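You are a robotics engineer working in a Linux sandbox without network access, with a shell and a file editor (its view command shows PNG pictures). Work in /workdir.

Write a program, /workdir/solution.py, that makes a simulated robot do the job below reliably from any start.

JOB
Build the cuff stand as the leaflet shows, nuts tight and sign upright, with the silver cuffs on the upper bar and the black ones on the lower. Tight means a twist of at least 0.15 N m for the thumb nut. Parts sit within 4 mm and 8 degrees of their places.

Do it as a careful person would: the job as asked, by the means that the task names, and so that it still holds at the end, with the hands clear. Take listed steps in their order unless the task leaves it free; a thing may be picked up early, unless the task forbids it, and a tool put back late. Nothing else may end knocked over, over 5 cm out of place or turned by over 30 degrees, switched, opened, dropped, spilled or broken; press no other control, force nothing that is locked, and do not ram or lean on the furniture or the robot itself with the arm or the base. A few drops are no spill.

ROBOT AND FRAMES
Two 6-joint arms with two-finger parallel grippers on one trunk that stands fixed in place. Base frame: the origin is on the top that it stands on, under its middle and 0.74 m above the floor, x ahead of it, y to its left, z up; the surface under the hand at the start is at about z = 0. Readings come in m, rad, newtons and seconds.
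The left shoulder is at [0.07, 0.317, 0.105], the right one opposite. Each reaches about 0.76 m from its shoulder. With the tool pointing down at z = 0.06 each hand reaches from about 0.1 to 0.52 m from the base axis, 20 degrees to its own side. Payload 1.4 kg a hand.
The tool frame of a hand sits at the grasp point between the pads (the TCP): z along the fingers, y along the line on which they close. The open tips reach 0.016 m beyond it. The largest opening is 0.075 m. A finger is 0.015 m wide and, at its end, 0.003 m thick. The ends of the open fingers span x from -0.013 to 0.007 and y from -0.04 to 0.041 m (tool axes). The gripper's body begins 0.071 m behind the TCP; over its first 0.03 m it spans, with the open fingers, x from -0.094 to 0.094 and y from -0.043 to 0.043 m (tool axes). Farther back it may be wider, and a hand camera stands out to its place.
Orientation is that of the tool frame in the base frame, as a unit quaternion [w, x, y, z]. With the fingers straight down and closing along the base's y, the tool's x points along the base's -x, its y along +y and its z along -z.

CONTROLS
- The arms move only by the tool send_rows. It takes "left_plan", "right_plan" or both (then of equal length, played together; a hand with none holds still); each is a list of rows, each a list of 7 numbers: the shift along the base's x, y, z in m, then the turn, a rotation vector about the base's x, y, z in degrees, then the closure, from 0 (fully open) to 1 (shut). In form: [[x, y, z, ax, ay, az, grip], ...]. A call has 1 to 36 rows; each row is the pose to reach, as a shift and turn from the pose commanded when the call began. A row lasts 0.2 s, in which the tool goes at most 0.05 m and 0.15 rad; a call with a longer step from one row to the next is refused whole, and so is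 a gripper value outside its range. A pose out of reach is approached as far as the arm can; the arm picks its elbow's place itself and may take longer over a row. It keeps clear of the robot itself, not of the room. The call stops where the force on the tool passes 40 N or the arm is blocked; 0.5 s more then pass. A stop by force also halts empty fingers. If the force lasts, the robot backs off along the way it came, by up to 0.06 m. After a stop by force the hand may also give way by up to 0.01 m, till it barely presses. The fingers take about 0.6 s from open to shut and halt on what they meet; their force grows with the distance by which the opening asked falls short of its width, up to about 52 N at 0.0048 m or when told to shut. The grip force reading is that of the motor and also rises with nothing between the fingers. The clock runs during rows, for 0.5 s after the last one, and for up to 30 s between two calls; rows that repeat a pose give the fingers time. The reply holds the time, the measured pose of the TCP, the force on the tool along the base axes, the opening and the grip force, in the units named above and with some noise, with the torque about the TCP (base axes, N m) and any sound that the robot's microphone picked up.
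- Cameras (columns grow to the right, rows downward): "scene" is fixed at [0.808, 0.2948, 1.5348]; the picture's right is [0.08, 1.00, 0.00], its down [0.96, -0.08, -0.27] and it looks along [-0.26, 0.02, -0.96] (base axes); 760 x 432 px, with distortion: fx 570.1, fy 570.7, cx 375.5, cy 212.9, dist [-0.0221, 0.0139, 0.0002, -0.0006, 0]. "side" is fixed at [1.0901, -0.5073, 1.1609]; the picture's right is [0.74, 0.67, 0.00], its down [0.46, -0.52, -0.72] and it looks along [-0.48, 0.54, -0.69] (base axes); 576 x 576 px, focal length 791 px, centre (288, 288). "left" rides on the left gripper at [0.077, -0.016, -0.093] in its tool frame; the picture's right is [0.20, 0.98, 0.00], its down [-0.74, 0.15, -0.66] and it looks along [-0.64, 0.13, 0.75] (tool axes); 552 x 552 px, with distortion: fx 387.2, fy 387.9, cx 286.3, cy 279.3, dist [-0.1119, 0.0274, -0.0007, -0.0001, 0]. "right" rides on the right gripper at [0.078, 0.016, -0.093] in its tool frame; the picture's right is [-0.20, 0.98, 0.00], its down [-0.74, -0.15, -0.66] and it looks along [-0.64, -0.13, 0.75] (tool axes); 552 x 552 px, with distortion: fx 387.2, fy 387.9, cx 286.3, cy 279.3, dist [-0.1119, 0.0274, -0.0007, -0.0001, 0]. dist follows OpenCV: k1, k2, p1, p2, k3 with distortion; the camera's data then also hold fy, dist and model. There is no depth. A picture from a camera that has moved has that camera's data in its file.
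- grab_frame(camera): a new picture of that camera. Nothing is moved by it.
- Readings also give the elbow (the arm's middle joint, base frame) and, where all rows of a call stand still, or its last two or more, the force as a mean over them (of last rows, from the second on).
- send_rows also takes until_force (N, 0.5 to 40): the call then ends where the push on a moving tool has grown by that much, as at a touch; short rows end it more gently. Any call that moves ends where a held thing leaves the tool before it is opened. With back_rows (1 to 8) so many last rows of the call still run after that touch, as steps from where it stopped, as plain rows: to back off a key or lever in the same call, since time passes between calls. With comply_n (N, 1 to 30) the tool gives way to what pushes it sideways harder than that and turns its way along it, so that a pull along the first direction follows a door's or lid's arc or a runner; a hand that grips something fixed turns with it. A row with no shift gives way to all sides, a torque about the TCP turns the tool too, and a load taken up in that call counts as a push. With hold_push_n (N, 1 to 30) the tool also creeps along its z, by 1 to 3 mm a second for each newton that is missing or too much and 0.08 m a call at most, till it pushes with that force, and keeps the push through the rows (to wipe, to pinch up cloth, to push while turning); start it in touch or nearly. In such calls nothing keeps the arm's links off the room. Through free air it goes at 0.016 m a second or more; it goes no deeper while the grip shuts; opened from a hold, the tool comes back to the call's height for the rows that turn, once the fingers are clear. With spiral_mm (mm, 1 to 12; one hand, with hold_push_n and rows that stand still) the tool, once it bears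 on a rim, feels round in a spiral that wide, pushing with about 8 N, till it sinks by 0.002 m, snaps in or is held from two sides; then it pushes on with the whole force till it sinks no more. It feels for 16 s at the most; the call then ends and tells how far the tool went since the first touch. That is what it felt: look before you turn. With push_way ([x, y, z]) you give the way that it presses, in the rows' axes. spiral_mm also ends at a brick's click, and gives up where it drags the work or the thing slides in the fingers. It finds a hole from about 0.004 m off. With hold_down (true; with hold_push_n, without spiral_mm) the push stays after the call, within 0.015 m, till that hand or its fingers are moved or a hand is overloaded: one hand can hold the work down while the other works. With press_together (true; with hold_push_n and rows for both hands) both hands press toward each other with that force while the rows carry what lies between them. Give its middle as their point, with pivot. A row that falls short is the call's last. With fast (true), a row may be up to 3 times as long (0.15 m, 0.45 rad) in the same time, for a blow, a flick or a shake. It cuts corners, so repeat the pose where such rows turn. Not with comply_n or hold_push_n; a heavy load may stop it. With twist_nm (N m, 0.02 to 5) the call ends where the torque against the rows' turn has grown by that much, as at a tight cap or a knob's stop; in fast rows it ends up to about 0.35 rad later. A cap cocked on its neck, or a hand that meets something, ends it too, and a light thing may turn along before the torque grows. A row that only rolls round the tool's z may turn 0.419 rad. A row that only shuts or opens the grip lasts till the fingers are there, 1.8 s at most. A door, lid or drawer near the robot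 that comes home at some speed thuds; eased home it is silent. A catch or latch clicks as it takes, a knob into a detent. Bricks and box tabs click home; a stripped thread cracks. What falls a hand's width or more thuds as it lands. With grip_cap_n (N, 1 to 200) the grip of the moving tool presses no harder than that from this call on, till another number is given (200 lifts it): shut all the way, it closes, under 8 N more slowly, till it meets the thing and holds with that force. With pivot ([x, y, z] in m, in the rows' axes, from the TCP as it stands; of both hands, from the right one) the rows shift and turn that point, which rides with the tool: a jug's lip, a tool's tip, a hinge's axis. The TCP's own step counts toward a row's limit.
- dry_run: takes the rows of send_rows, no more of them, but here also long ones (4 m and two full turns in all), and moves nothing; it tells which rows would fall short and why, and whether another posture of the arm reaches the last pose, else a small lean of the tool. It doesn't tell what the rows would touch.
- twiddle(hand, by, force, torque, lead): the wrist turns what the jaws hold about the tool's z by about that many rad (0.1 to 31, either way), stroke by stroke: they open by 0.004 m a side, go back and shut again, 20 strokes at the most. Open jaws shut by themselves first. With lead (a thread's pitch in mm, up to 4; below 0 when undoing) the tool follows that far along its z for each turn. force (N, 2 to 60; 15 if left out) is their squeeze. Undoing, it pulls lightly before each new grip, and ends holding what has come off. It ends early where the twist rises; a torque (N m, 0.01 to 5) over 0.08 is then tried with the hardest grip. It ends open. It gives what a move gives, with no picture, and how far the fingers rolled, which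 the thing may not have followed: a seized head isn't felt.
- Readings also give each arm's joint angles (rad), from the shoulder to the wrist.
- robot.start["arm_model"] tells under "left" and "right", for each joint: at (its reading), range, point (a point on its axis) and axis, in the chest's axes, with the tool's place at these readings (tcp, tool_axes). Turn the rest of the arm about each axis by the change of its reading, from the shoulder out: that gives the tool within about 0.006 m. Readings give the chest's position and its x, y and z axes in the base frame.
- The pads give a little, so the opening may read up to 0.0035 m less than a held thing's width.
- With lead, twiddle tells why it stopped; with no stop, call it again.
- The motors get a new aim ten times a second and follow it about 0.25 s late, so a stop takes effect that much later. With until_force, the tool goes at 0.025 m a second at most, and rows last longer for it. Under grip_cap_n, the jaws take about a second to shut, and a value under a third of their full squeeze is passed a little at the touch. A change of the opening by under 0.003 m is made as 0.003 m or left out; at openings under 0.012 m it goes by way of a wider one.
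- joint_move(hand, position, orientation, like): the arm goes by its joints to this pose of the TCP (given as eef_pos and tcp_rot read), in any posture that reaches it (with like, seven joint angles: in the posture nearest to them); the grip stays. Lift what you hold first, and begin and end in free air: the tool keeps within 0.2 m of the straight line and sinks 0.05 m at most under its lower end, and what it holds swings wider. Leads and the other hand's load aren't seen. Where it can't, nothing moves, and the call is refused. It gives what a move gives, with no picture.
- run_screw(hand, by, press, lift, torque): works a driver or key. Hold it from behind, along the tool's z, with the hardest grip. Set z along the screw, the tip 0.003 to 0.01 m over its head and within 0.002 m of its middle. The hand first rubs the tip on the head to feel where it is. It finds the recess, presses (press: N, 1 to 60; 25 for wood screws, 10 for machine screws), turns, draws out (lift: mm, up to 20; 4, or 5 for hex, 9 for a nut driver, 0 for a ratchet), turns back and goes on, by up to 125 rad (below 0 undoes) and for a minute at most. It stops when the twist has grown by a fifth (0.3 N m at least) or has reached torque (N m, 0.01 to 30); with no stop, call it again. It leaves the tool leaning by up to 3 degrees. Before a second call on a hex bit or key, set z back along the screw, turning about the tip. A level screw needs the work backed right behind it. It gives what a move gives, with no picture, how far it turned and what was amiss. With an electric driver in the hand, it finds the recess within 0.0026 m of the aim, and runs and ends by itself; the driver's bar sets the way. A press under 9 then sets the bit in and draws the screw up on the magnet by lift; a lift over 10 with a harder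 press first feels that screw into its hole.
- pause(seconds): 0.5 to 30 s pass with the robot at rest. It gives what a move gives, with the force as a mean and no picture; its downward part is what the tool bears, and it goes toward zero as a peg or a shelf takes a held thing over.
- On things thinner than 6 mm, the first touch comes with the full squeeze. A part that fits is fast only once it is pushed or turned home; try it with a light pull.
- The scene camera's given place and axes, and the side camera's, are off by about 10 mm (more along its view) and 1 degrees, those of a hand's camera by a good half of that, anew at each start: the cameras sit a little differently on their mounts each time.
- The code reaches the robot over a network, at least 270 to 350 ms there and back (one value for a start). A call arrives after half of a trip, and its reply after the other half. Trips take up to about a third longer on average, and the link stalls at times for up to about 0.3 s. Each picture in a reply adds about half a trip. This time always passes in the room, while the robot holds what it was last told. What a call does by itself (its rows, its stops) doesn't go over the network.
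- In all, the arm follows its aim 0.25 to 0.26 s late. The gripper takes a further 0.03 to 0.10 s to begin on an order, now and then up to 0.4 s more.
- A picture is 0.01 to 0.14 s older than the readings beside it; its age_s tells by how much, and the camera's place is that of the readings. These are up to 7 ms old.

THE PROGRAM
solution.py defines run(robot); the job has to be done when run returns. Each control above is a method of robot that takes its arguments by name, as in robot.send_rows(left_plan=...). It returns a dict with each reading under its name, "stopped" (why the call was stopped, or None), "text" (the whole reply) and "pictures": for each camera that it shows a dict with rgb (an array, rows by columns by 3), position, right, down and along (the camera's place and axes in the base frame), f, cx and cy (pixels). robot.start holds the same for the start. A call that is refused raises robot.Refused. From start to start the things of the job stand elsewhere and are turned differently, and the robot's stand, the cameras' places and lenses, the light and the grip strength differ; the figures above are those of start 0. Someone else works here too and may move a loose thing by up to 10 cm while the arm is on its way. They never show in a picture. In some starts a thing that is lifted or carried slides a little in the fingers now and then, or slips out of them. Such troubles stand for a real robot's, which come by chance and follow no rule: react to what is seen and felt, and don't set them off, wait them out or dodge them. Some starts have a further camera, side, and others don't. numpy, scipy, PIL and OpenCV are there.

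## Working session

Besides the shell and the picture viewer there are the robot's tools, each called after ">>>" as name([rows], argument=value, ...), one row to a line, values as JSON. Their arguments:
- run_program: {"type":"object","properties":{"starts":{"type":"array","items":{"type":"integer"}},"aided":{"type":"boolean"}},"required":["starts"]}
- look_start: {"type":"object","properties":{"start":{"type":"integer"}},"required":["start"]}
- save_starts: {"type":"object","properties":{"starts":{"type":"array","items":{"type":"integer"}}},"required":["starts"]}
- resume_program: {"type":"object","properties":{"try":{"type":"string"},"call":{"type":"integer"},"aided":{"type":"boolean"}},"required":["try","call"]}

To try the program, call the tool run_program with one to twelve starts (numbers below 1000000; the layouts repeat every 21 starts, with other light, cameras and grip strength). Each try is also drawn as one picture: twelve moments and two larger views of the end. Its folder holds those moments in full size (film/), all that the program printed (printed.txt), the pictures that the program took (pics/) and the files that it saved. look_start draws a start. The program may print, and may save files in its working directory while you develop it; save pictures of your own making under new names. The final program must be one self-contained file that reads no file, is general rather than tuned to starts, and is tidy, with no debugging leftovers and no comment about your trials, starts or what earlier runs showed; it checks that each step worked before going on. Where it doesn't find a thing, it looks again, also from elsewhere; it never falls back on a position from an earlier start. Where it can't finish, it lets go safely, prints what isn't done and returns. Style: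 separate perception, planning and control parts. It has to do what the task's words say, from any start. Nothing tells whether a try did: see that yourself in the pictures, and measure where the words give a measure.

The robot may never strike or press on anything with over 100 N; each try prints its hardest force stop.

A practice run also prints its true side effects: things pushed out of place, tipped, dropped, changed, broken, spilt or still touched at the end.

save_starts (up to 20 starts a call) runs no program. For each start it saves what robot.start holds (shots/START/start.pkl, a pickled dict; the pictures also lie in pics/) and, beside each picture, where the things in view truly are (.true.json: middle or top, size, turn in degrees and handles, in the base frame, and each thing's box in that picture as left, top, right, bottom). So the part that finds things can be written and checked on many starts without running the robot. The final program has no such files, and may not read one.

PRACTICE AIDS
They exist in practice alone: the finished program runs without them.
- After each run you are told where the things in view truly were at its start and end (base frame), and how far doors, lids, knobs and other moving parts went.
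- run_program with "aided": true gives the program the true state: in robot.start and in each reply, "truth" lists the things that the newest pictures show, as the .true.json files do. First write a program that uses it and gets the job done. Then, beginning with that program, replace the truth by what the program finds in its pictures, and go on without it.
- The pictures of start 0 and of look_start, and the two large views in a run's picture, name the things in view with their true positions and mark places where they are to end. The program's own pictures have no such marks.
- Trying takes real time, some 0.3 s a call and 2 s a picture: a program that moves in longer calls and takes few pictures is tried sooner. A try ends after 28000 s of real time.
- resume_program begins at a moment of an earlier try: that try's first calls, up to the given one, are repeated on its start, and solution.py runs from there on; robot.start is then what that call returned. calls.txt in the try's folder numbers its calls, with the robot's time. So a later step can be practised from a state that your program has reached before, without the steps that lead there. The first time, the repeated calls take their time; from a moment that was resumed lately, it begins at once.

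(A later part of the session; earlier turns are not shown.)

```bash
cd /workdir && wc -l src/*.py && ls dev
```

```text
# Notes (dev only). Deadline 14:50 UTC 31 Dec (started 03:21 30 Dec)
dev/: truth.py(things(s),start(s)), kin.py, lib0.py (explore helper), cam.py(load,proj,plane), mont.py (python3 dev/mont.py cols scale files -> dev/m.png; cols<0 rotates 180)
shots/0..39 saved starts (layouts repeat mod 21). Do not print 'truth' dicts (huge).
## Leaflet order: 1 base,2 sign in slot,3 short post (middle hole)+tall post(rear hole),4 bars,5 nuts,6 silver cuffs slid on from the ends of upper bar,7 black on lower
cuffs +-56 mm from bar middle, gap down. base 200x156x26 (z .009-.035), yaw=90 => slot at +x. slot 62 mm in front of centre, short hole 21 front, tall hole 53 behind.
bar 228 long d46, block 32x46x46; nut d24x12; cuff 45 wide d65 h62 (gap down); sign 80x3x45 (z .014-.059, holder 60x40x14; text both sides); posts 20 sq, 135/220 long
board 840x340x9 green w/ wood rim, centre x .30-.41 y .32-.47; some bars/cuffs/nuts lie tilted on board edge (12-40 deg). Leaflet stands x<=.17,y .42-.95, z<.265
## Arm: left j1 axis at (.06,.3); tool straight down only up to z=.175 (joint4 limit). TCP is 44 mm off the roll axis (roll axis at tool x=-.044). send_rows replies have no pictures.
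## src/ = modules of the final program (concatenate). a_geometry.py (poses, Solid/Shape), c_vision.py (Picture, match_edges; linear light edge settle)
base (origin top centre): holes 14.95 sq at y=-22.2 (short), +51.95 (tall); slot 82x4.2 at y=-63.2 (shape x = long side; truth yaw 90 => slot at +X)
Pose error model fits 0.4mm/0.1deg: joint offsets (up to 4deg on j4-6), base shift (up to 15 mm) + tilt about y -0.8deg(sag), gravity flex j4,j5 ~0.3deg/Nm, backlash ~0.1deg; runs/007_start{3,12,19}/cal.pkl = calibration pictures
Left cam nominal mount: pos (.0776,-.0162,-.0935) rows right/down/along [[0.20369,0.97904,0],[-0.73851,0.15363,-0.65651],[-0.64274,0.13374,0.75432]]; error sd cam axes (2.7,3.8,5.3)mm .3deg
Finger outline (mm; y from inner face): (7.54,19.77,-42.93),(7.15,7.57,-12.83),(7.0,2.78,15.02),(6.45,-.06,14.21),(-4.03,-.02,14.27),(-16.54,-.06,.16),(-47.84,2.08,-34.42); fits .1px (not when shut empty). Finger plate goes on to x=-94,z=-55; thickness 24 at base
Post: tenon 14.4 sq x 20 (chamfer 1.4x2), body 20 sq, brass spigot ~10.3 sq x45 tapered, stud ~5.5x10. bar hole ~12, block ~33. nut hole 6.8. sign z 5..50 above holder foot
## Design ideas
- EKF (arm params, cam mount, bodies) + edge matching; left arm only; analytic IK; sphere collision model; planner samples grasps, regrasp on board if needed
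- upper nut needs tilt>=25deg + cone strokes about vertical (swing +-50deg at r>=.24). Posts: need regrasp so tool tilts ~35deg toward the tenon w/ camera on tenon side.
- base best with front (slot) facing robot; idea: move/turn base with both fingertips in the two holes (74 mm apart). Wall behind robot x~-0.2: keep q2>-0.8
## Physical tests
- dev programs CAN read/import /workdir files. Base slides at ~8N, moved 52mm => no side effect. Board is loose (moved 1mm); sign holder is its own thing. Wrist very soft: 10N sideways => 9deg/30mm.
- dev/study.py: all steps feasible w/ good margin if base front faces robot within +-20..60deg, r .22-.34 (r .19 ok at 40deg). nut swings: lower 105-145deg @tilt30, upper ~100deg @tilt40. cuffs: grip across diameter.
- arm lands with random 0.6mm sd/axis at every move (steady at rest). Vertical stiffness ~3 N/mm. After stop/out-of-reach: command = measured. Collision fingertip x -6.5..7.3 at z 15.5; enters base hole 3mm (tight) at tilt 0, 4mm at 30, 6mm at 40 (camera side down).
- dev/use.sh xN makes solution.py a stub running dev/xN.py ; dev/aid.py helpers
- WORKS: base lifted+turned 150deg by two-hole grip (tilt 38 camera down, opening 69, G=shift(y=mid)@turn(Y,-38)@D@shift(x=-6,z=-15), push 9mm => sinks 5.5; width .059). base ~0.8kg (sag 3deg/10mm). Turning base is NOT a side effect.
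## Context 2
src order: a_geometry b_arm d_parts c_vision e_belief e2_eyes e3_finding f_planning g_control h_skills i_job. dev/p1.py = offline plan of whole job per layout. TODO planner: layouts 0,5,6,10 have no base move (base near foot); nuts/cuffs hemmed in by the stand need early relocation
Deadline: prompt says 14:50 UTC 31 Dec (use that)
   234 src/a_geometry.py
   167 src/b_arm.py
   271 src/c_vision.py
   240 src/d_parts.py
   126 src/e2_eyes.py
   259 src/e3_finding.py
   190 src/e_belief.py
   553 src/f_planning.py
   111 src/g_control.py
   388 src/h_skills.py
   259 src/i_job.py
  2798 total
__pycache__
aid.py
base12.pkl
base19.pkl
base3.pkl
build.py
cam.py
dims.py
drops.py
drv.py
e1.py
e2.py
e3.py
e4.py
e5.py
e6.py
ed.py
ends.sh
feas.py
fit.py
gen_cal.py
kin.py
lib0.py
m.png
m0.png
m1.png
mont.py
o1.txt
o2.txt
ov.py
p1.py
p2.py
route_9.pkl
sim.py
simall.sh
st.sh
study.py
t1.py
t10.py
t11.py
t12.py
t13.py
t14.py
t15.py
t16.py
t17.py
t18.py
t19.py
t2.py
t20.py
t21.py
t22.py
t23.py
t24.py
t25.py
t26.py
t27.py
t28.py
t29.py
t3.py
t30.py
t31.py
t32.py
t33.py
t34.py
t35.py
t36.py
t4.py
t5.py
t6.py
t7.py
t8.py
t9.py
top.py
tr.sh
truth.py
use.sh
views.py
way.pkl
ws.py
x1.py
x2.py
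x3.py
x4.py
x5.py
x6.py
x7.py
x8.py
```

```bash
cd /workdir && cat src/h_skills.py
```

```text
from g_control import *  # dev


# ----------------------------------------------------------------------------------------------
# Control: the skills, each of which looks before it acts and checks afterwards
# ----------------------------------------------------------------------------------------------

# Places (mm) to try around the aim: along the hand camera's view, where it is least sure, and across.
PROBES = np.array([(0, 0), (-2, 0), (2, 0), (0, 1.5), (0, -1.5), (-4, 0), (4, 0), (0, 0), (-2, 1.5), (2, -1.5), (2, 1.5),
                   (-2, -1.5)])
NUT_OPENING = 0.035
STIFF, TIGHT = 0.12, 0.3  # N m beyond the wrist's own friction


class Worker:
    def __init__(self, robot):
        arm = Arm(robot.start['arm_model']['left'], np.array(robot.start['chest position']))
        self.belief = Belief(arm, arm.backward(read_pose(robot.start)), read_pose(robot.start, 'right'))
        self.eyes, self.scout = Eyes(robot, self.belief), Scout(robot, self.belief)
        self.planner, self.hand = Planner(self.belief), Hand(robot, self.belief)
        self.held = self.grasp = None
        self.way_out, self.out_opening = [], None

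    # Getting about

    def held_balls(self):
        return self.held.balls if self.held else None

    def tool_for(self, T, seat=None):
        """The tool's pose that puts the held part at T, in the world or on a seat."""
        return (T if seat is None else self.belief.where(seat) @ T) @ inverse(self.held.T)

    def travel(self, posture, opening=None):
        if np.isnan(posture).any():
            raise Trouble('a pose is out of reach')
        route = self.planner.route(self.hand.posture, posture, max(self.belief.opening, opening or 0), self.held_balls())
        self.way_out = []
        self.hand.trim *= 0
        self.hand.follow(route, self.held.kind.pace if self.held else 0.95, opening)

    def come_near(self, T, opening=None):
        """Travels to where work among the things begins, and makes sure that none has been moved to there."""
        self.travel(self.hand.posture_for(T), opening)
        self.scout.notice_moves()
        for body in self.belief.stock:
            if body.state == SIGHTED and apart(body.T, T)[0] < 0.2:
                raise Trouble(f'the {body.name} seems to have been moved')

    def has_lost_part(self):
        self.hand.grip(0, self.hand.squeeze)
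        return self.belief.opening < 0.3 * self.grasp.width

    def back_out(self):
        """After trouble: forgets a part that has been lost, and goes back the way the hand came."""
        hand, way = self.hand, self.way_out
        if self.held and self.has_lost_part():
            self.scout.give_up_on(self.held)
            self.held.fallen = True
            self.held, self.belief.load = None, 0.0
        if way:
            nearest = np.argmin([np.dot(apart(hand.T, T), (1, 0.1)) for T in way])
            self.way_out = []
            hand.line(*way[nearest:], opening=None if self.held else self.out_opening)
        if self.held is self.belief.base:
            self.release_base(self.belief.where(self.held))

    # Looking

    def look(self, *bodies):
        """Takes a picture, learns the arm's errors from it, and tells for each body whether it shows."""
        belief, eyes = self.belief, self.eyes
        eyes.snap()
        if not self.held and belief.opening > 0.03:
            eyes.see_fingers()
        if belief.base.state == SURE and belief.base not in bodies and eyes.share_in_view(belief.base) > 0.15:
            eyes.see(belief.base)
        return [eyes.see(body) for body in bodies]

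    def look_toward(self, point, distance, body=None, **view):
        self.travel(self.planner.viewpoint(point, self.hand.posture, distance, body, self.held_balls(), **view))
        self.look()

    def look_at(self, body, distance=0.2, **view):
        self.look_toward(carry(self.belief.where(body), body.kind.shape.corners.mean(0)), distance, body, **view)

    def look_at_seat(self, seat, degrees):
        """Looks at a seat, or at its post and bar, which may have shifted in their play by about so much."""
        belief = self.belief
        post = seat.parent if seat.kind is BAR else seat
        parts = [post, *(body for body in belief.things() if body.kind is BAR and body.parent is post)]
        if isinstance(post.kind, Post):
            for body in parts:
                belief.loosen(body, spread(0.05, degrees if body is post else (0, 0, degrees)))
        return any(self.look(*parts[::-1]))

    def doubt(self, body):
        """A thing may not be as it was believed to be, so it has to be looked at anew."""
        body = body.parent if body.parent is self.belief.holder else body
        self.belief.loosen(body, level_spread(self.belief.where(body), (12, 12, 0), (0, 0, 5)))
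        body.state, body.fallen = SIGHTED, True

    def distrust(self, body, complaint):
        self.doubt(body)
        raise Trouble(complaint)

    # Taking and letting go

    def grab(self, body, grasp):
        """Closes the fingers on a part."""
        belief, hand = self.belief, self.hand
        if self.held:
            raise Trouble(f'the {self.held.name} is still in the hand')
        before = belief.where(body)
        self.come_near(before @ grasp.T @ shift(z=-BACK_OFF), grasp.opening)
        self.look()
        if not self.eyes.see_lying(body) and self.eyes.share_in_view(body) > 0.2:
            self.distrust(body, f'the {body.name} is not where it was')
        if apart(before, belief.where(body))[1] > 35 * DEG or not self.planner.can_take(body, grasp):
            raise Trouble(f'the {body.name} lies otherwise than it seemed')
        self.way_out, self.out_opening = [hand.wanted], grasp.opening
        hand.settle(belief.where(body) @ grasp.T @ shift(z=-0.02), 1.5 * MM, 1)
        hand.line(belief.where(body) @ grasp.T)
        hand.grip(0, body.kind.squeeze)
        if not -min(0.005, grasp.width / 2) < belief.opening - grasp.width < 0.002:
            self.distrust(body, f'the fingers did not close on the {body.name}')
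        belief.attach(body, belief.hand)
        self.held, self.grasp, belief.load = body, grasp, body.kind.weight
        belief.loosen(body, self.in_fingers((0.5, 3, 0.5), (3, 0.5, 3)))
        self.square(1)

    def take(self, body, grasp):
        """Grips a part, lifts it a little, and sees how it sits in the fingers."""
        self.grab(body, grasp)
        self.way_out = [shift(z=LIFT) @ self.hand.wanted]
        self.hand.line(*self.way_out)
        self.look()
        self.check_hold()

    def square(self, degrees):
        """Takes in that closing has brought the held part square between the pads, to within so much."""
        frame = self.belief.between(self.belief.hand, self.held) @ self.grasp.T
        self.belief.observe(frame, pose(), np.linalg.inv(spread((500, 0.4, 500), (degrees, 500, degrees))))

    def in_fingers(self, shifts_mm, turns_deg):
        """A spread of the held part that is given in the tool's axes."""
        A = adjoint(inverse(self.held.T))
        return A @ spread(shifts_mm, turns_deg) @ A.T

    def check_hold(self):
        """Finds in the last picture how the held part sits, allowing for a slide."""
        self.belief.loosen(self.held, self.in_fingers(*self.held.kind.creep))
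        if not any(self.eyes.see(self.held, self.in_fingers((4 * k, 0.3, 4 * k), (k, 6 * k, k))) for k in (1, 3)):
            raise Trouble(f'the {self.held.name} does not show in the fingers')
        if self.held.kind.flat:
            self.square(0.35)

    def let_go(self, T, covariance, seat=None):
        """Opens the fingers a little, leaving the part at T, and backs them away."""
        belief, hand, body = self.belief, self.hand, self.held
        self.held, belief.load = None, 0.0
        belief.place(body, T, covariance, seat)
        self.way_out, self.out_opening = [hand.wanted @ shift(z=-0.035)], min(self.grasp.width + LET_GO, FULL_OPENING)
        hand.grip(self.out_opening)
        hand.line(*self.way_out)

    def set_down(self, way):
        hand, body = self.hand, self.held
        self.come_near(self.tool_for(way[0]))
        self.look()
        self.check_hold()
        self.way_out = [hand.wanted]
        hand.settle(self.tool_for(shift(z=0.005) @ way[-1]), 1.5 * MM, 1)
        hand.line(self.tool_for(shift(z=-0.001) @ way[-1]))
        self.let_go(way[-1], level_spread(way[-1], (2.5, 2.5, 0.3), (0.3, 0.3, 3)))
        self.look()
        if not self.eyes.see_lying(body):
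            self.doubt(body)

    def put_back(self):
        """Frees the hand: the sign goes back into its holder, another part to a free place."""
        belief = self.belief
        if self.held is belief.sign:
            self.insert(belief.holder, self.way_on(belief.holder, INTO_HOLDER))
            self.let_go(INTO_HOLDER[-1], SIGN.play, belief.holder)
        elif self.held:
            self.set_down(self.planner.lay_down(self.held, self.grasp))

    # Moving the base

    def dip_into_base(self, grasp, aside=0.0):
        """Lowers the fingertips into the base's holes, so far aside from the aim; tells how deep they are."""
        hand, base = self.hand, self.belief.base
        aim = grasp.T @ shift(x=aside)
        for height in (0.004, -0.008):
            if not self.look(base)[0]:
                self.distrust(base, 'the base is not where it was')
            self.way_out, self.out_opening = [shift(z=0.03) @ base.T @ aim], grasp.opening
            (hand.settle if height > 0 else hand.line)(shift(z=height) @ base.T @ aim)
        print('sunk', (base.T @ aim - hand.T)[2, 3])  # dev
        return (base.T @ aim - hand.T)[2, 3]

    def drag_base(self, plan):
        hand, base = self.hand, self.belief.base
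        self.come_near(shift(z=0.03) @ base.T @ plan.grasp.T, 0.0)
        if self.dip_into_base(plan.grasp) < 0.003:
            raise Trouble('the fingertips did not get into the hole of the base')
        start, pull, moved = hand.T, (plan.way[-1] - plan.way[0])[:3, 3], 0
        for lead in (0.02 * unit(pull) + 0.002 * Z, 0):
            hand.line(pose(pull - moved + lead) @ hand.wanted)
            moved = (hand.T - start)[:3, 3] * [1, 1, 0]
        print('dragged', moved, pull)  # dev
        hand.line(pose(moved) @ start)
        self.release_base(pose(moved) @ base.T)

    def carry_base(self, plan):
        belief, hand, base, grasp = self.belief, self.hand, self.belief.base, plan.grasp
        self.come_near(shift(z=0.03) @ base.T @ grasp.T, grasp.opening)
        for aside in (0, 0, 1.5 * MM, -1.5 * MM):
            self.dip_into_base(grasp, aside)
            hand.grip(0, BASE.squeeze)
            if abs(belief.opening - grasp.width) < 0.003:
                break
            hand.line(*self.way_out, opening=grasp.opening)
        else:
            raise Trouble('the fingertips did not get into the holes of the base')
        belief.attach(base, belief.hand)
        self.held, self.grasp, belief.load = base, grasp, BASE.weight
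        tools = [self.tool_for(T) for T in plan.way]
        self.way_out = tools[-2::-1]
        hand.line(tools[1])
        hand.line(*tools[2:-1], pace=0.5)
        hand.line(shift(z=0.001) @ tools[-1])
        self.release_base(plan.way[-1])

    def release_base(self, T):
        """Takes the fingertips out of the base, which stands at about T, and finds it anew."""
        belief, hand, base = self.belief, self.hand, self.belief.base
        if self.held:
            self.held, belief.load = None, 0.0
            hand.line(shift(z=-0.001) @ hand.wanted, opening=HOLE_OPENING)
        level = shift(*T[:2, 3], BOARD_TOP) @ turn(Z, heading(T[:3, 0])) @ BASE.rest
        belief.place(base, level, spread((4, 4, 0.3), (0.2, 0.2, 3)))
        self.way_out = []
        hand.line(shift(z=0.04) @ hand.wanted)
        if not self.look(base)[0]:
            self.distrust(base, 'the base is not where it was put')

    # Fitting parts; ways are in the seat's axes

    def way_on(self, seat, way):
        """That twin of a way which suits the held part as it sits in the fingers."""
        at = self.belief.where(seat)
        return inverse(at) @ self.planner.way_for(self.held, [at @ way @ twin for twin in self.held.kind.twins])

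    def shortfall(self, seat, place):
        """How far the held part is from a place on the seat."""
        return (inverse(self.belief.where(seat)) @ self.belief.where(self.held) - place)[:3, 3]

    def sight_in(self, seat, degrees=0.2):
        """Looks at the held part and its seat together."""
        seen = self.look_at_seat(seat, degrees)
        self.check_hold()
        return seen

    def approach(self, seat, way):
        """Brings the held part to the start of its way. A bar halts beside it first, as it hides its post from there."""
        belief, eyes, start = self.belief, self.eyes, self.tool_for(way[0], seat)
        self.come_near(self.planner.beside(start, self.held, seat) if self.held.kind is BAR else start)
        if not self.sight_in(seat, 1):
            if eyes.share_in_view(seat) > 0.15 or (eyes.share_in_view(belief.base) > 0.15 and not eyes.see(belief.base)):
                self.distrust(seat if seat.parent is None else belief.base, f'the {seat.name} is not where it was')
        self.planner.way_for(self.held, [belief.where(seat) @ way])
        self.out_opening = None
        if self.held.kind is BAR:
            self.hand.line(self.tool_for(way[0], seat))

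    def line_up(self, seat, place, within, tries=3):
        """Brings the held part to a place in free air; tells whether it is seen to be there."""
        for _ in range(tries):
            self.hand.settle(self.tool_for(place, seat), 0.6 * within, 2)
            self.sight_in(seat)
            print('off', self.shortfall(seat, place) * 1000, motion_between(self.belief.where(seat) @ place, self.belief.where(self.held))[3:] / DEG)  # dev
            if np.linalg.norm(self.shortfall(seat, place)) < within:
                return True
        return False

    def insert(self, seat, way):
        """Lowers the held part into or over its seat, trying places around the aim till it enters."""
        hand, (above, near, _, home) = self.hand, way[:4]
        travel = near[2, 3] - home[2, 3] - 0.003
        probe = min(0.005, travel + 0.0005)
        self.approach(seat, way)
        across = unit((inverse(self.belief.where(seat)) @ hand.T)[:3, 1] * [1, 1, 0])
        for ahead, aside in 0.7 * PROBES[:, ::-1] if self.held.kind is SIGN else PROBES:
            off = pose((ahead * np.cross(Z, across) + aside * across) * MM)
            self.way_out = [self.tool_for(off @ above, seat)]
            self.line_up(seat, off @ near, 1.5 * MM)
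            inside = shift(z=-0.003 - probe) @ off @ near
            hand.line(self.tool_for(inside, seat), pace=0.1)
            print('entered', ahead, aside, self.shortfall(seat, inside) * 1000)  # dev
            if self.shortfall(seat, inside)[2] < probe / 2 and self.push_home(seat, off @ home) < max(travel / 2, 0.002):
                return
            hand.line(self.tool_for(shift(z=0.002) @ off @ near, seat))
        raise Trouble(f'the {self.held.name} does not go in')

    def push_home(self, seat, home):
        """Lowers a part that has entered by small steps, stopping where it sticks; tells how high it has stayed."""
        height = self.shortfall(seat, home)[2]
        for _ in range(2):
            for aim in np.linspace(height, -0.003, int(max(height, 0) / 0.009) + 2)[1:]:
                self.hand.line(self.tool_for(shift(z=aim) @ home, seat), pace=0.2)
                if self.shortfall(seat, home)[2] > aim + 0.004:
                    break
            self.sight_in(seat, 0.5)
            height = self.shortfall(seat, home)[2]
            print('home', self.shortfall(seat, home) * 1000)  # dev
            if height < 0.002:
                break
        self.hand.line(self.tool_for(shift(z=height - 0.001) @ home, seat))
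        return height

    def slide_on(self, bar, way):
        """Slides the held cuff over the end of a bar to its place."""
        self.approach(bar, way)
        self.way_out = [self.tool_for(place, bar) for place in way[3::-1]]
        for place in way[1:3]:
            if not self.line_up(bar, place, 0.0025):
                raise Trouble(f'the {self.held.name} does not slide on')
        self.hang(bar, way)

    def hang(self, bar, way):
        """Centres the cuff round the bar, as it would roll from anywhere else, and lowers it till it all but hangs."""
        self.line_up(bar, way[-2], 1.2 * MM, 4)
        self.hand.settle(self.tool_for(shift(z=0.0015) @ way[-1], bar), 0.6 * MM, 2)

    def start_thread(self, post, way):
        self.hand.line(*(self.tool_for(place, post) for place in way[4:]), pace=0.6, push=2)

    def screw_down(self, nut, post):
        """Turns a nut down its stud, stroke by stroke, till it sits on the bar and bears the twist."""
        belief, hand = self.belief, self.hand
        (stroke, door), twists, stiff = self.planner.nut_stroke(nut), [], False
        descent = shift(z=-PITCH * MM * (len(stroke) - 1) * STROKE_STEP / (2 * np.pi))
        home = (post.kind.body + BAR_WIDTH + NUT_HEIGHT / 2) * MM

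        def tools(first, last):
            return pose(belief.where(nut)[:3, 3]) @ stroke[np.linspace(first, last, abs(last - first) // 3 + 2, dtype=int)]

        def find_nut(degrees):
            belief.loosen(nut, spread((0.15, 0.15, 0.5), 0.1))
            self.look_at_seat(post, degrees)
            if not self.eyes.see(nut, spread((3, 3, 2), 2)):
                raise Trouble(f'the {nut.name} does not show on its stud')

        self.travel(hand.posture_for(tools(door, door)[0] @ shift(z=-0.03)), NUT_OPENING)
        find_nut(1)
        self.way_out, self.out_opening = [*tools(0, door), hand.wanted], NUT_OPENING
        hand.line(tools(door, door)[0])
        hand.line(*tools(door, 0), pace=0.95)
        for count in range(round(1.5 * THREAD * MM / -descent[2, 3])):
            if stiff or count % 4 == 0:
                find_nut(1)
                print('STROKE', count, nut.T[:3, 3] * 1000, home, np.round(twists, 2))  # dev
                hand.line(tools(0, 0)[0])
            down = nut.T[2, 3] < home + 0.002
            if down and (stiff or not twists) and self.bears_twist(belief.where(nut)[:3, 3], twists):
                break
            hand.squeeze = NUT.squeeze
            hand.line(*tools(0, len(stroke) - 1), pace=0.95, opening=0, push=1)
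            twists.append(hand.reply['left_torque'][2])
            stiff = twists[-1] > np.median(twists) + STIFF or nut.T[2, 3] < home - 0.001
            nut.T = nut.T if stiff else descent @ nut.T
            hand.line(*tools(len(stroke) - 1, 0), pace=0.95, opening=NUT_OPENING)
        else:
            raise Trouble(f'the {nut.name} does not get tight')
        hand.line(*tools(0, door), pace=0.95, opening=NUT_OPENING)
        hand.line(hand.wanted @ shift(z=-0.03))

    def bears_twist(self, centre, free_twists):
        """With the hardest grip, twists the nut on by small steps; tells whether it has stood firm."""
        hand, friction = self.hand, np.median(free_twists) if len(free_twists) > 3 else 0.1
        hand.grip(0)
        for _ in range(12):
            hand.line(pose(centre) @ turn(Z, -2 * DEG) @ pose(-centre) @ hand.wanted)
            if hand.reply['left_torque'][2] > friction + TIGHT:
                return True
        hand.grip(NUT_OPENING)
        return False
```

```bash
cd /workdir && cat src/g_control.py src/i_job.py
```

```text
from f_planning import *  # dev
VERBOSE = True  # dev


# ----------------------------------------------------------------------------------------------
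# Control: rows for the left hand. Postures and poses are the true ones, as the belief has them
# ----------------------------------------------------------------------------------------------

class Hand:
    ROW_SHIFT, ROW_TURN, MOST_ROWS = 0.045, 0.14, 36
    SOFTNESS = 1 / np.array([300, 300, 300, 13, 13, 13])

    def __init__(self, robot, belief):
        self.robot, self.belief, self.arm = robot, belief, belief.arm
        self._read(robot.start)
        self._take_measured_pose()
        self.asked_opening, self.squeeze = belief.opening, 200

    def _read(self, reply):
        self.reply = reply
        self.belief.arrive(self.arm.backward(read_pose(reply)))
        self.belief.opening = reply['left_width']

    def _take_measured_pose(self):
        self.aim, self.target, self.trim = read_pose(self.reply), self.belief.posture, np.zeros(6)

    @property
    def T(self):
        return self.belief.where(self.belief.hand)

    @property
    def wanted(self):
        """The pose that the tool was last sent to."""
        return self.belief.stand @ self.arm.forward(self.belief.true_postures(self.target))

    @property
    def posture(self):
        return self.belief.true_postures(self.belief.posture)

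    def posture_for(self, T):
        return self.arm.backward(inverse(self.belief.stand) @ T)

    def play(self, readings, opening=None, push=0.0, midway=False):
        """One row for each posture, given as the joints are to read it. The fingers move first, or midway."""
        openings = np.full(len(readings), self.asked_opening)
        if opening not in (None, self.asked_opening):
            if not midway:
                readings, openings = [self.target, *readings], np.r_[opening, openings]
            openings[max(len(readings) // 2 - 1, 0) * midway:] = self.asked_opening = opening
        readings, closures = np.array(readings), np.clip(1 - openings / FULL_OPENING, 0, 1)
        load = self.belief.load - push / 9.81
        sag = self.SOFTNESS * (self.arm.weight_torques(readings, load) - self.arm.weight_torques(readings, 0))
        aims = self.arm.forward(readings + self.trim - sag)
        for first in range(0, len(aims), self.MOST_ROWS):
            part = slice(first, first + self.MOST_ROWS)
            rows = [[*(T[:3, 3] - self.aim[:3, 3]), *rotation_vector(T[:3, :3] @ self.aim[:3, :3].T) / DEG, closure]
                    for T, closure in zip(aims[part], closures[part])]
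            try:
                reply = self.robot.send_rows(left_plan=np.array(rows).tolist(), grip_cap_n=self.squeeze)
            except self.robot.Refused as refusal:
                raise Trouble(f'a move was refused ({refusal})') from None
            self._read(reply)
            if VERBOSE: print('     >', len(rows), 'rows t', reply['time'], 'trail', np.round(motion_between(self.arm.forward(readings[part][-1]), read_pose(reply))[:3] @ read_pose(reply)[:3, :3].T * 1000, 1), np.round((self.belief.posture - readings[part][-1]) / DEG, 1), 'F', reply['left_contact_force'], 'T', reply['left_torque'], 'w', reply['left_width'], reply['left_grip_force'], *[l for l in reply['text'].split('\n') if not l.startswith(('left_', 'right_', 'chest', 'time', 'left joints allow'))])  # dev
            self.aim, self.target = aims[part][-1], readings[part][-1]
            if reply['stopped'] or 'as far as the arm can' in reply['text']:
                self._take_measured_pose()
                raise Trouble(f"the arm was stopped ({reply['stopped'] or 'out of reach'})")

    def paced(self, corners, pace):
        """Rows that lead through these postures, starting and ending gently."""
        fine = np.vstack([corners[0], *(np.linspace(a, b, int(np.abs(b - a).max() / 0.01) + 2)[1:]
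                                        for a, b in zip(corners, corners[1:]))])
        tools = self.arm.forward(fine)
        moved = np.linalg.norm(np.diff(tools[:, :3, 3], axis=0), axis=1)
        turned = np.linalg.norm(np.diff(tools[:, :3, :3], axis=0), axis=(1, 2)) / np.sqrt(2)
        way = np.r_[0, np.cumsum(np.maximum(moved / self.ROW_SHIFT, turned / self.ROW_TURN) / pace + 1e-9)]
        count = int(way[-1] + 2.7)
        speeds = np.minimum(np.minimum(np.arange(count), np.arange(count)[::-1]) * 0.4 + 0.4, 1)
        marks = np.cumsum(speeds) / speeds.sum() * way[-1]
        return np.stack([np.interp(marks, way, joint) for joint in fine.T], axis=1)

    def follow(self, postures, pace=0.95, opening=None):
        """Moves straight in the joints' space from posture to posture, slowing down at each."""
        corners = [self.target, *self.belief.readings_for(np.array(postures))]
        self.play(np.vstack([self.paced(pair, pace) for pair in zip(corners, corners[1:])]), opening, midway=True)

    def line(self, *poses, pace=0.3, opening=None, push=0.0):
        """Moves the tool along straight lines through the poses."""
        steps = [blend(A, B, share) for A, B in zip((self.wanted, *poses), poses) for share in np.linspace(0, 1, 7)[1:]]
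        postures = self.posture_for(np.array(steps))
        if np.isnan(postures).any():
            raise Trouble('a pose is out of reach')
        self.play(self.paced([self.target, *self.belief.readings_for(postures)], pace), opening, push)

    def learn_trim(self, share=0.6):
        """In free air: from now on, lead the soft joints by a share of what they trail."""
        self.trim = np.clip(self.trim + share * (self.target - self.belief.posture), -0.05, 0.05)

    def settle(self, T, within=0.9 * MM, tries=3):
        """Brings the tool to the pose in free air."""
        self.line(T)
        for _ in range(tries):
            distance, angle = apart(self.T, T)
            if distance < within and angle < within / 0.08:
                break
            self.learn_trim(0.7)
            self.line(T)

    def grip(self, opening, squeeze=200):
        self.squeeze = squeeze
        self.play([self.target], opening)
from h_skills import *  # dev


# ----------------------------------------------------------------------------------------------
# The job. Each step can be begun again after trouble, and goes on from how things then stand
# ----------------------------------------------------------------------------------------------

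TRIES = 6
LOOKOUTS = [(0.3, -0.22, 0), (0.3, 0.28, 0), (0.33, 0.03, 0)]  # spots to look toward, from the arm's foot
PLACE_TOLERANCE, TURN_TOLERANCE = 0.004, 8 * DEG


class Job(Worker):
    def __init__(self, robot):
        super().__init__(robot)
        self.first_picture = Picture(robot.start['pictures']['scene'])
        self.fitted = {'base': self.belief.base}

    # Knowing where things are

    def survey(self):
        self.scout.search(self.first_picture, self.belief.scene)
        posture = self.hand.posture
        self.hand.follow([np.r_[max(posture[0], -20 * DEG), posture[1:]]], pace=0.6)
        self.take_stock()

    def take_stock(self):
        """Makes sure of where each loose thing lies, looking from place after place for what is missing."""
        belief, scout = self.belief, self.scout
        self.confirm_sighted()
        scout.mistakes = []
        for strictness, lookout in itertools.product((1, 0.55), LOOKOUTS):
            for body in scout.missing():
                body.fallen |= strictness < 1
            if scout.missing():
                self.look_toward(belief.arm.foot + lookout, 0.3)
                scout.search(scout.scene_picture(), belief.scene, strictness)
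                scout.search(self.eyes.picture, belief.camera, strictness)
                self.confirm_sighted()
        for body in scout.missing():
            if body is not belief.holder or belief.sign.parent is body:
                raise Trouble(f'a {body.name} is nowhere to be found')

    def confirm_sighted(self):
        """Takes a closer look at all that was only sighted; at the base first, which tells the arm's errors best."""
        belief = self.belief
        while belief.base.state != MISSING:
            waiting = [body for body in belief.stock if body.state == SIGHTED]
            if not waiting:
                break
            body = min(waiting, key=lambda body: (body is not belief.base, apart(belief.where(body), self.hand.T)[0]))
            for distance in (0.22, 0.19):
                if body.state == SIGHTED:
                    self.look_at(body, distance)
                    self.recognise(body)
            if body.state == SIGHTED:
                self.scout.give_up_on(body)
            for other in waiting if belief.base.state == SURE else []:
                close = other.state == SIGHTED and apart(belief.where(other), belief.where(belief.camera))[0] < 0.3
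                if close and self.eyes.share_in_view(other) > 0.85:
                    self.recognise(other)
        for body in belief.stock:
            if body.fallen and body.kind.rolls and body.state == SURE:
                body.fallen = False
                self.look_at(body, 0.17, along=2 * belief.where(body)[:3, 0])
                self.eyes.see_lying(body)

    def recognise(self, body):
        sign, before = self.belief.sign, self.belief.snapshot()
        if self.eyes.recognise(body) and (sign.parent is not body or body.kind is BASE or self.eyes.see(sign)):
            body.state = SURE
            self.scout.drop_doubles(body)
        else:
            self.belief.restore(before)

    def loose(self, kind):
        return [body for body in self.belief.things() if body.kind is kind and body not in self.fitted.values()]

    # Getting ready

    def place_base(self):
        planner = self.planner
        for _ in range(4):
            self.take_stock()
            if planner.handy(self.belief.base.T):
                return
            plan = planner.base_move()
            if plan.grasp:
                return self.carry_base(plan)
            self.drag_base(planner.base_drag())
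        raise Trouble('there is no way to turn the base')

    def shift_part(self, body, plan):
        self.take(body, plan.grasp)
        self.set_down(plan.way)
        self.confirm_sighted()

    def make_room(self):
        """Lays aside the parts that are hard to get at, or will be once the stand has grown."""
        base, planner = self.belief.base, self.planner
        self.take_stock()
        last_steps = {step.kind: (ways, built) for step, ways, built in imagined(base.T) if step.kind is not SIGN}
        for kind, (ways, built) in last_steps.items():
            for body in self.loose(kind):
                later = planner.room(body).plus(built)
                if planner.take_strain(body, later) > 5:
                    plan = planner.regrasp(kind, body.T, ways, planner.room(body), later)
                    plan = plan if plan.cost < 7 else min(plan, planner.rescue(body, later), key=lambda plan: plan.cost)
                    print('aside', body.name, planner.take_strain(body, later), plan.cost)  # dev
                    if plan.grasp:
                        self.shift_part(body, plan)

    # The leaflet's steps

    def fetch(self, step):
        """Takes up a part for the step in a grasp that serves it, if need be by laying it down once."""
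        belief, planner = self.belief, self.planner
        for turn_count in range(4):
            self.take_stock()
            ways = [belief.where(self.fitted[step.seat]) @ step.way @ twin for twin in step.kind.twins]
            parts = [(body, belief.where(body), planner.room(body)) for body in self.loose(step.kind)]
            plan, body = best_of((planner.transfer(step.kind, T, ways, room), body) for body, T, room in parts)
            print('direct', plan.cost)  # dev
            if step.kind is not SIGN and plan.cost > 4 + 3 * turn_count:
                detour, other = best_of((planner.regrasp(step.kind, T, ways, room, room), body) for body, T, room in parts)
                print('detour', detour.cost)  # dev
                if not (plan.grasp or detour.grasp):
                    detour, other = best_of((planner.rescue(body, room), body) for body, _, room in parts)
                    print('detour rescue', detour.cost)  # dev
                if detour.cost + 1 < plan.cost:
                    self.shift_part(other, detour)
                    continue
            if plan.grasp:
                return self.take(body, plan.grasp)
            break
        raise Trouble(f'there is no way to take the {step.name}')

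    def put_on(self, step):
        seat = self.fitted[step.seat]
        if not (self.held and self.held.kind is step.kind):
            self.fetch(step)
        way = self.way_on(seat, step.way)
        try:
            (self.slide_on if isinstance(step.kind, Cuff) else self.insert)(seat, way)
            if step.kind is NUT:
                self.start_thread(seat, way)
        except Trouble:
            on_its_way = np.linalg.norm(self.shortfall(seat, way[3])) < apart(way[1], way[3])[0] + 0.002
            if not (on_its_way and self.has_lost_part()):
                raise
        self.leave_on(step)

    def leave_on(self, step):
        self.fitted[step.name] = self.held
        self.let_go(step.way[-1], step.kind.play, self.fitted[step.seat])

    def misfit(self, step):
        """How far a fitted part is seen to be from its place, as a share of what the job allows."""
        body, seat = self.fitted[step.name], self.fitted[step.seat]
        for distance in (None, 0.17, 0.22):
            if distance:
                self.look_at(body, distance)
            self.look_at_seat(seat, 0.5)
            if self.eyes.share_in_view(body) > 0.2 and self.eyes.see(body, spread((6, 6, 8), 8)):
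                break
        else:
            self.scout.give_up_on(self.fitted.pop(step.name))
            body.fallen = True
            raise Trouble(f'the {step.name} is not on the stand')
        body.state, off = SURE, motion_between(step.way[-1], body.T)
        print('fitted', off * np.repeat([1000, 57.3], 3))  # dev
        if isinstance(step.kind, Cuff):
            return max(abs(off[0]) / PLACE_TOLERANCE, abs(off[3]) / TURN_TOLERANCE)
        if np.hypot(*off[:2]) > 0.006:
            self.belief.attach(self.fitted.pop(step.name), None)
            raise Trouble(f'the {step.name} has missed its place')
        return 0.0 if step.kind is NUT else off[2] / PLACE_TOLERANCE

    def adjust(self, step):
        """Takes hold of a part that sits amiss, and puts it right."""
        belief, body, seat = self.belief, self.fitted[step.name], self.fitted[step.seat]
        if step.kind is SIGN:
            del self.fitted[step.name]
            return self.put_on(step)
        ways = [belief.where(seat) @ step.way[-2:]]
        plan = self.planner.transfer(step.kind, belief.where(body), ways, self.planner.room(body))
        if not plan.grasp:
            raise Trouble(f'the {step.name} sits amiss and is out of reach')
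        self.grab(body, plan.grasp)
        try:
            self.sight_in(seat, 0.5)
            self.hang(seat, step.way) if isinstance(step.kind, Cuff) else self.push_home(seat, step.way[-1])
        finally:
            self.leave_on(step)

    def fit(self, step):
        if step.name not in self.fitted:
            self.put_on(step)
        for allowed in (0.65, 0.65, 1.0):
            if self.misfit(step) < allowed:
                break
            self.adjust(step)
        else:
            raise Trouble(f'the {step.name} does not sit right')
        if step.kind is NUT:
            self.screw_down(self.fitted[step.name], self.fitted[step.seat])

    def inspect(self):
        """Looks once more at the parts that no nut holds, and puts right what has shifted."""
        for step in LEAFLET[::-1]:
            if step.kind is SIGN or isinstance(step.kind, Cuff):
                self.fit(step)

    # The whole

    def steps(self):
        return [('finding the parts', self.survey), ('placing the base', self.place_base), ('making room', self.make_room),
                *((step.name, functools.partial(self.fit, step)) for step in LEAFLET), ('last check', self.inspect)]

    def recover(self):
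        self.back_out()
        try:
            self.confirm_sighted()
            self.put_back()
        except Trouble:
            self.back_out()

    def attempt(self, name, action):
        """Tries a step till it has worked; tells whether it has."""
        for count in range(TRIES):
            try:
                if count:
                    self.recover()
                action()
                return True
            except Trouble as trouble:
                print(f'{name}: {trouble}')
                import traceback, sys; traceback.print_exc(file=sys.stdout)  # dev
        return False

    def withdraw(self):
        """Frees the hand and raises it, well away from the stand."""
        self.recover()
        base = self.belief.base
        right_of_arm = base.T is not None and base.T[1, 3] < self.belief.arm.foot[1]
        self.travel(np.r_[(-35 if right_of_arm else 45) * DEG, Router.RAISED[1:]])

    def do(self):
        """Does the job as far as it can; gives the names of the steps that are not done."""
        steps = self.steps()
        while steps and self.attempt(*steps[0]):
            del steps[0]
        self.attempt('withdrawing', self.withdraw)
        return [name for name, _ in steps]


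def run(robot):
    undone = Job(robot).do()
    print('Not done: ' + ', '.join(undone) if undone else 'The cuff stand is built.')
```

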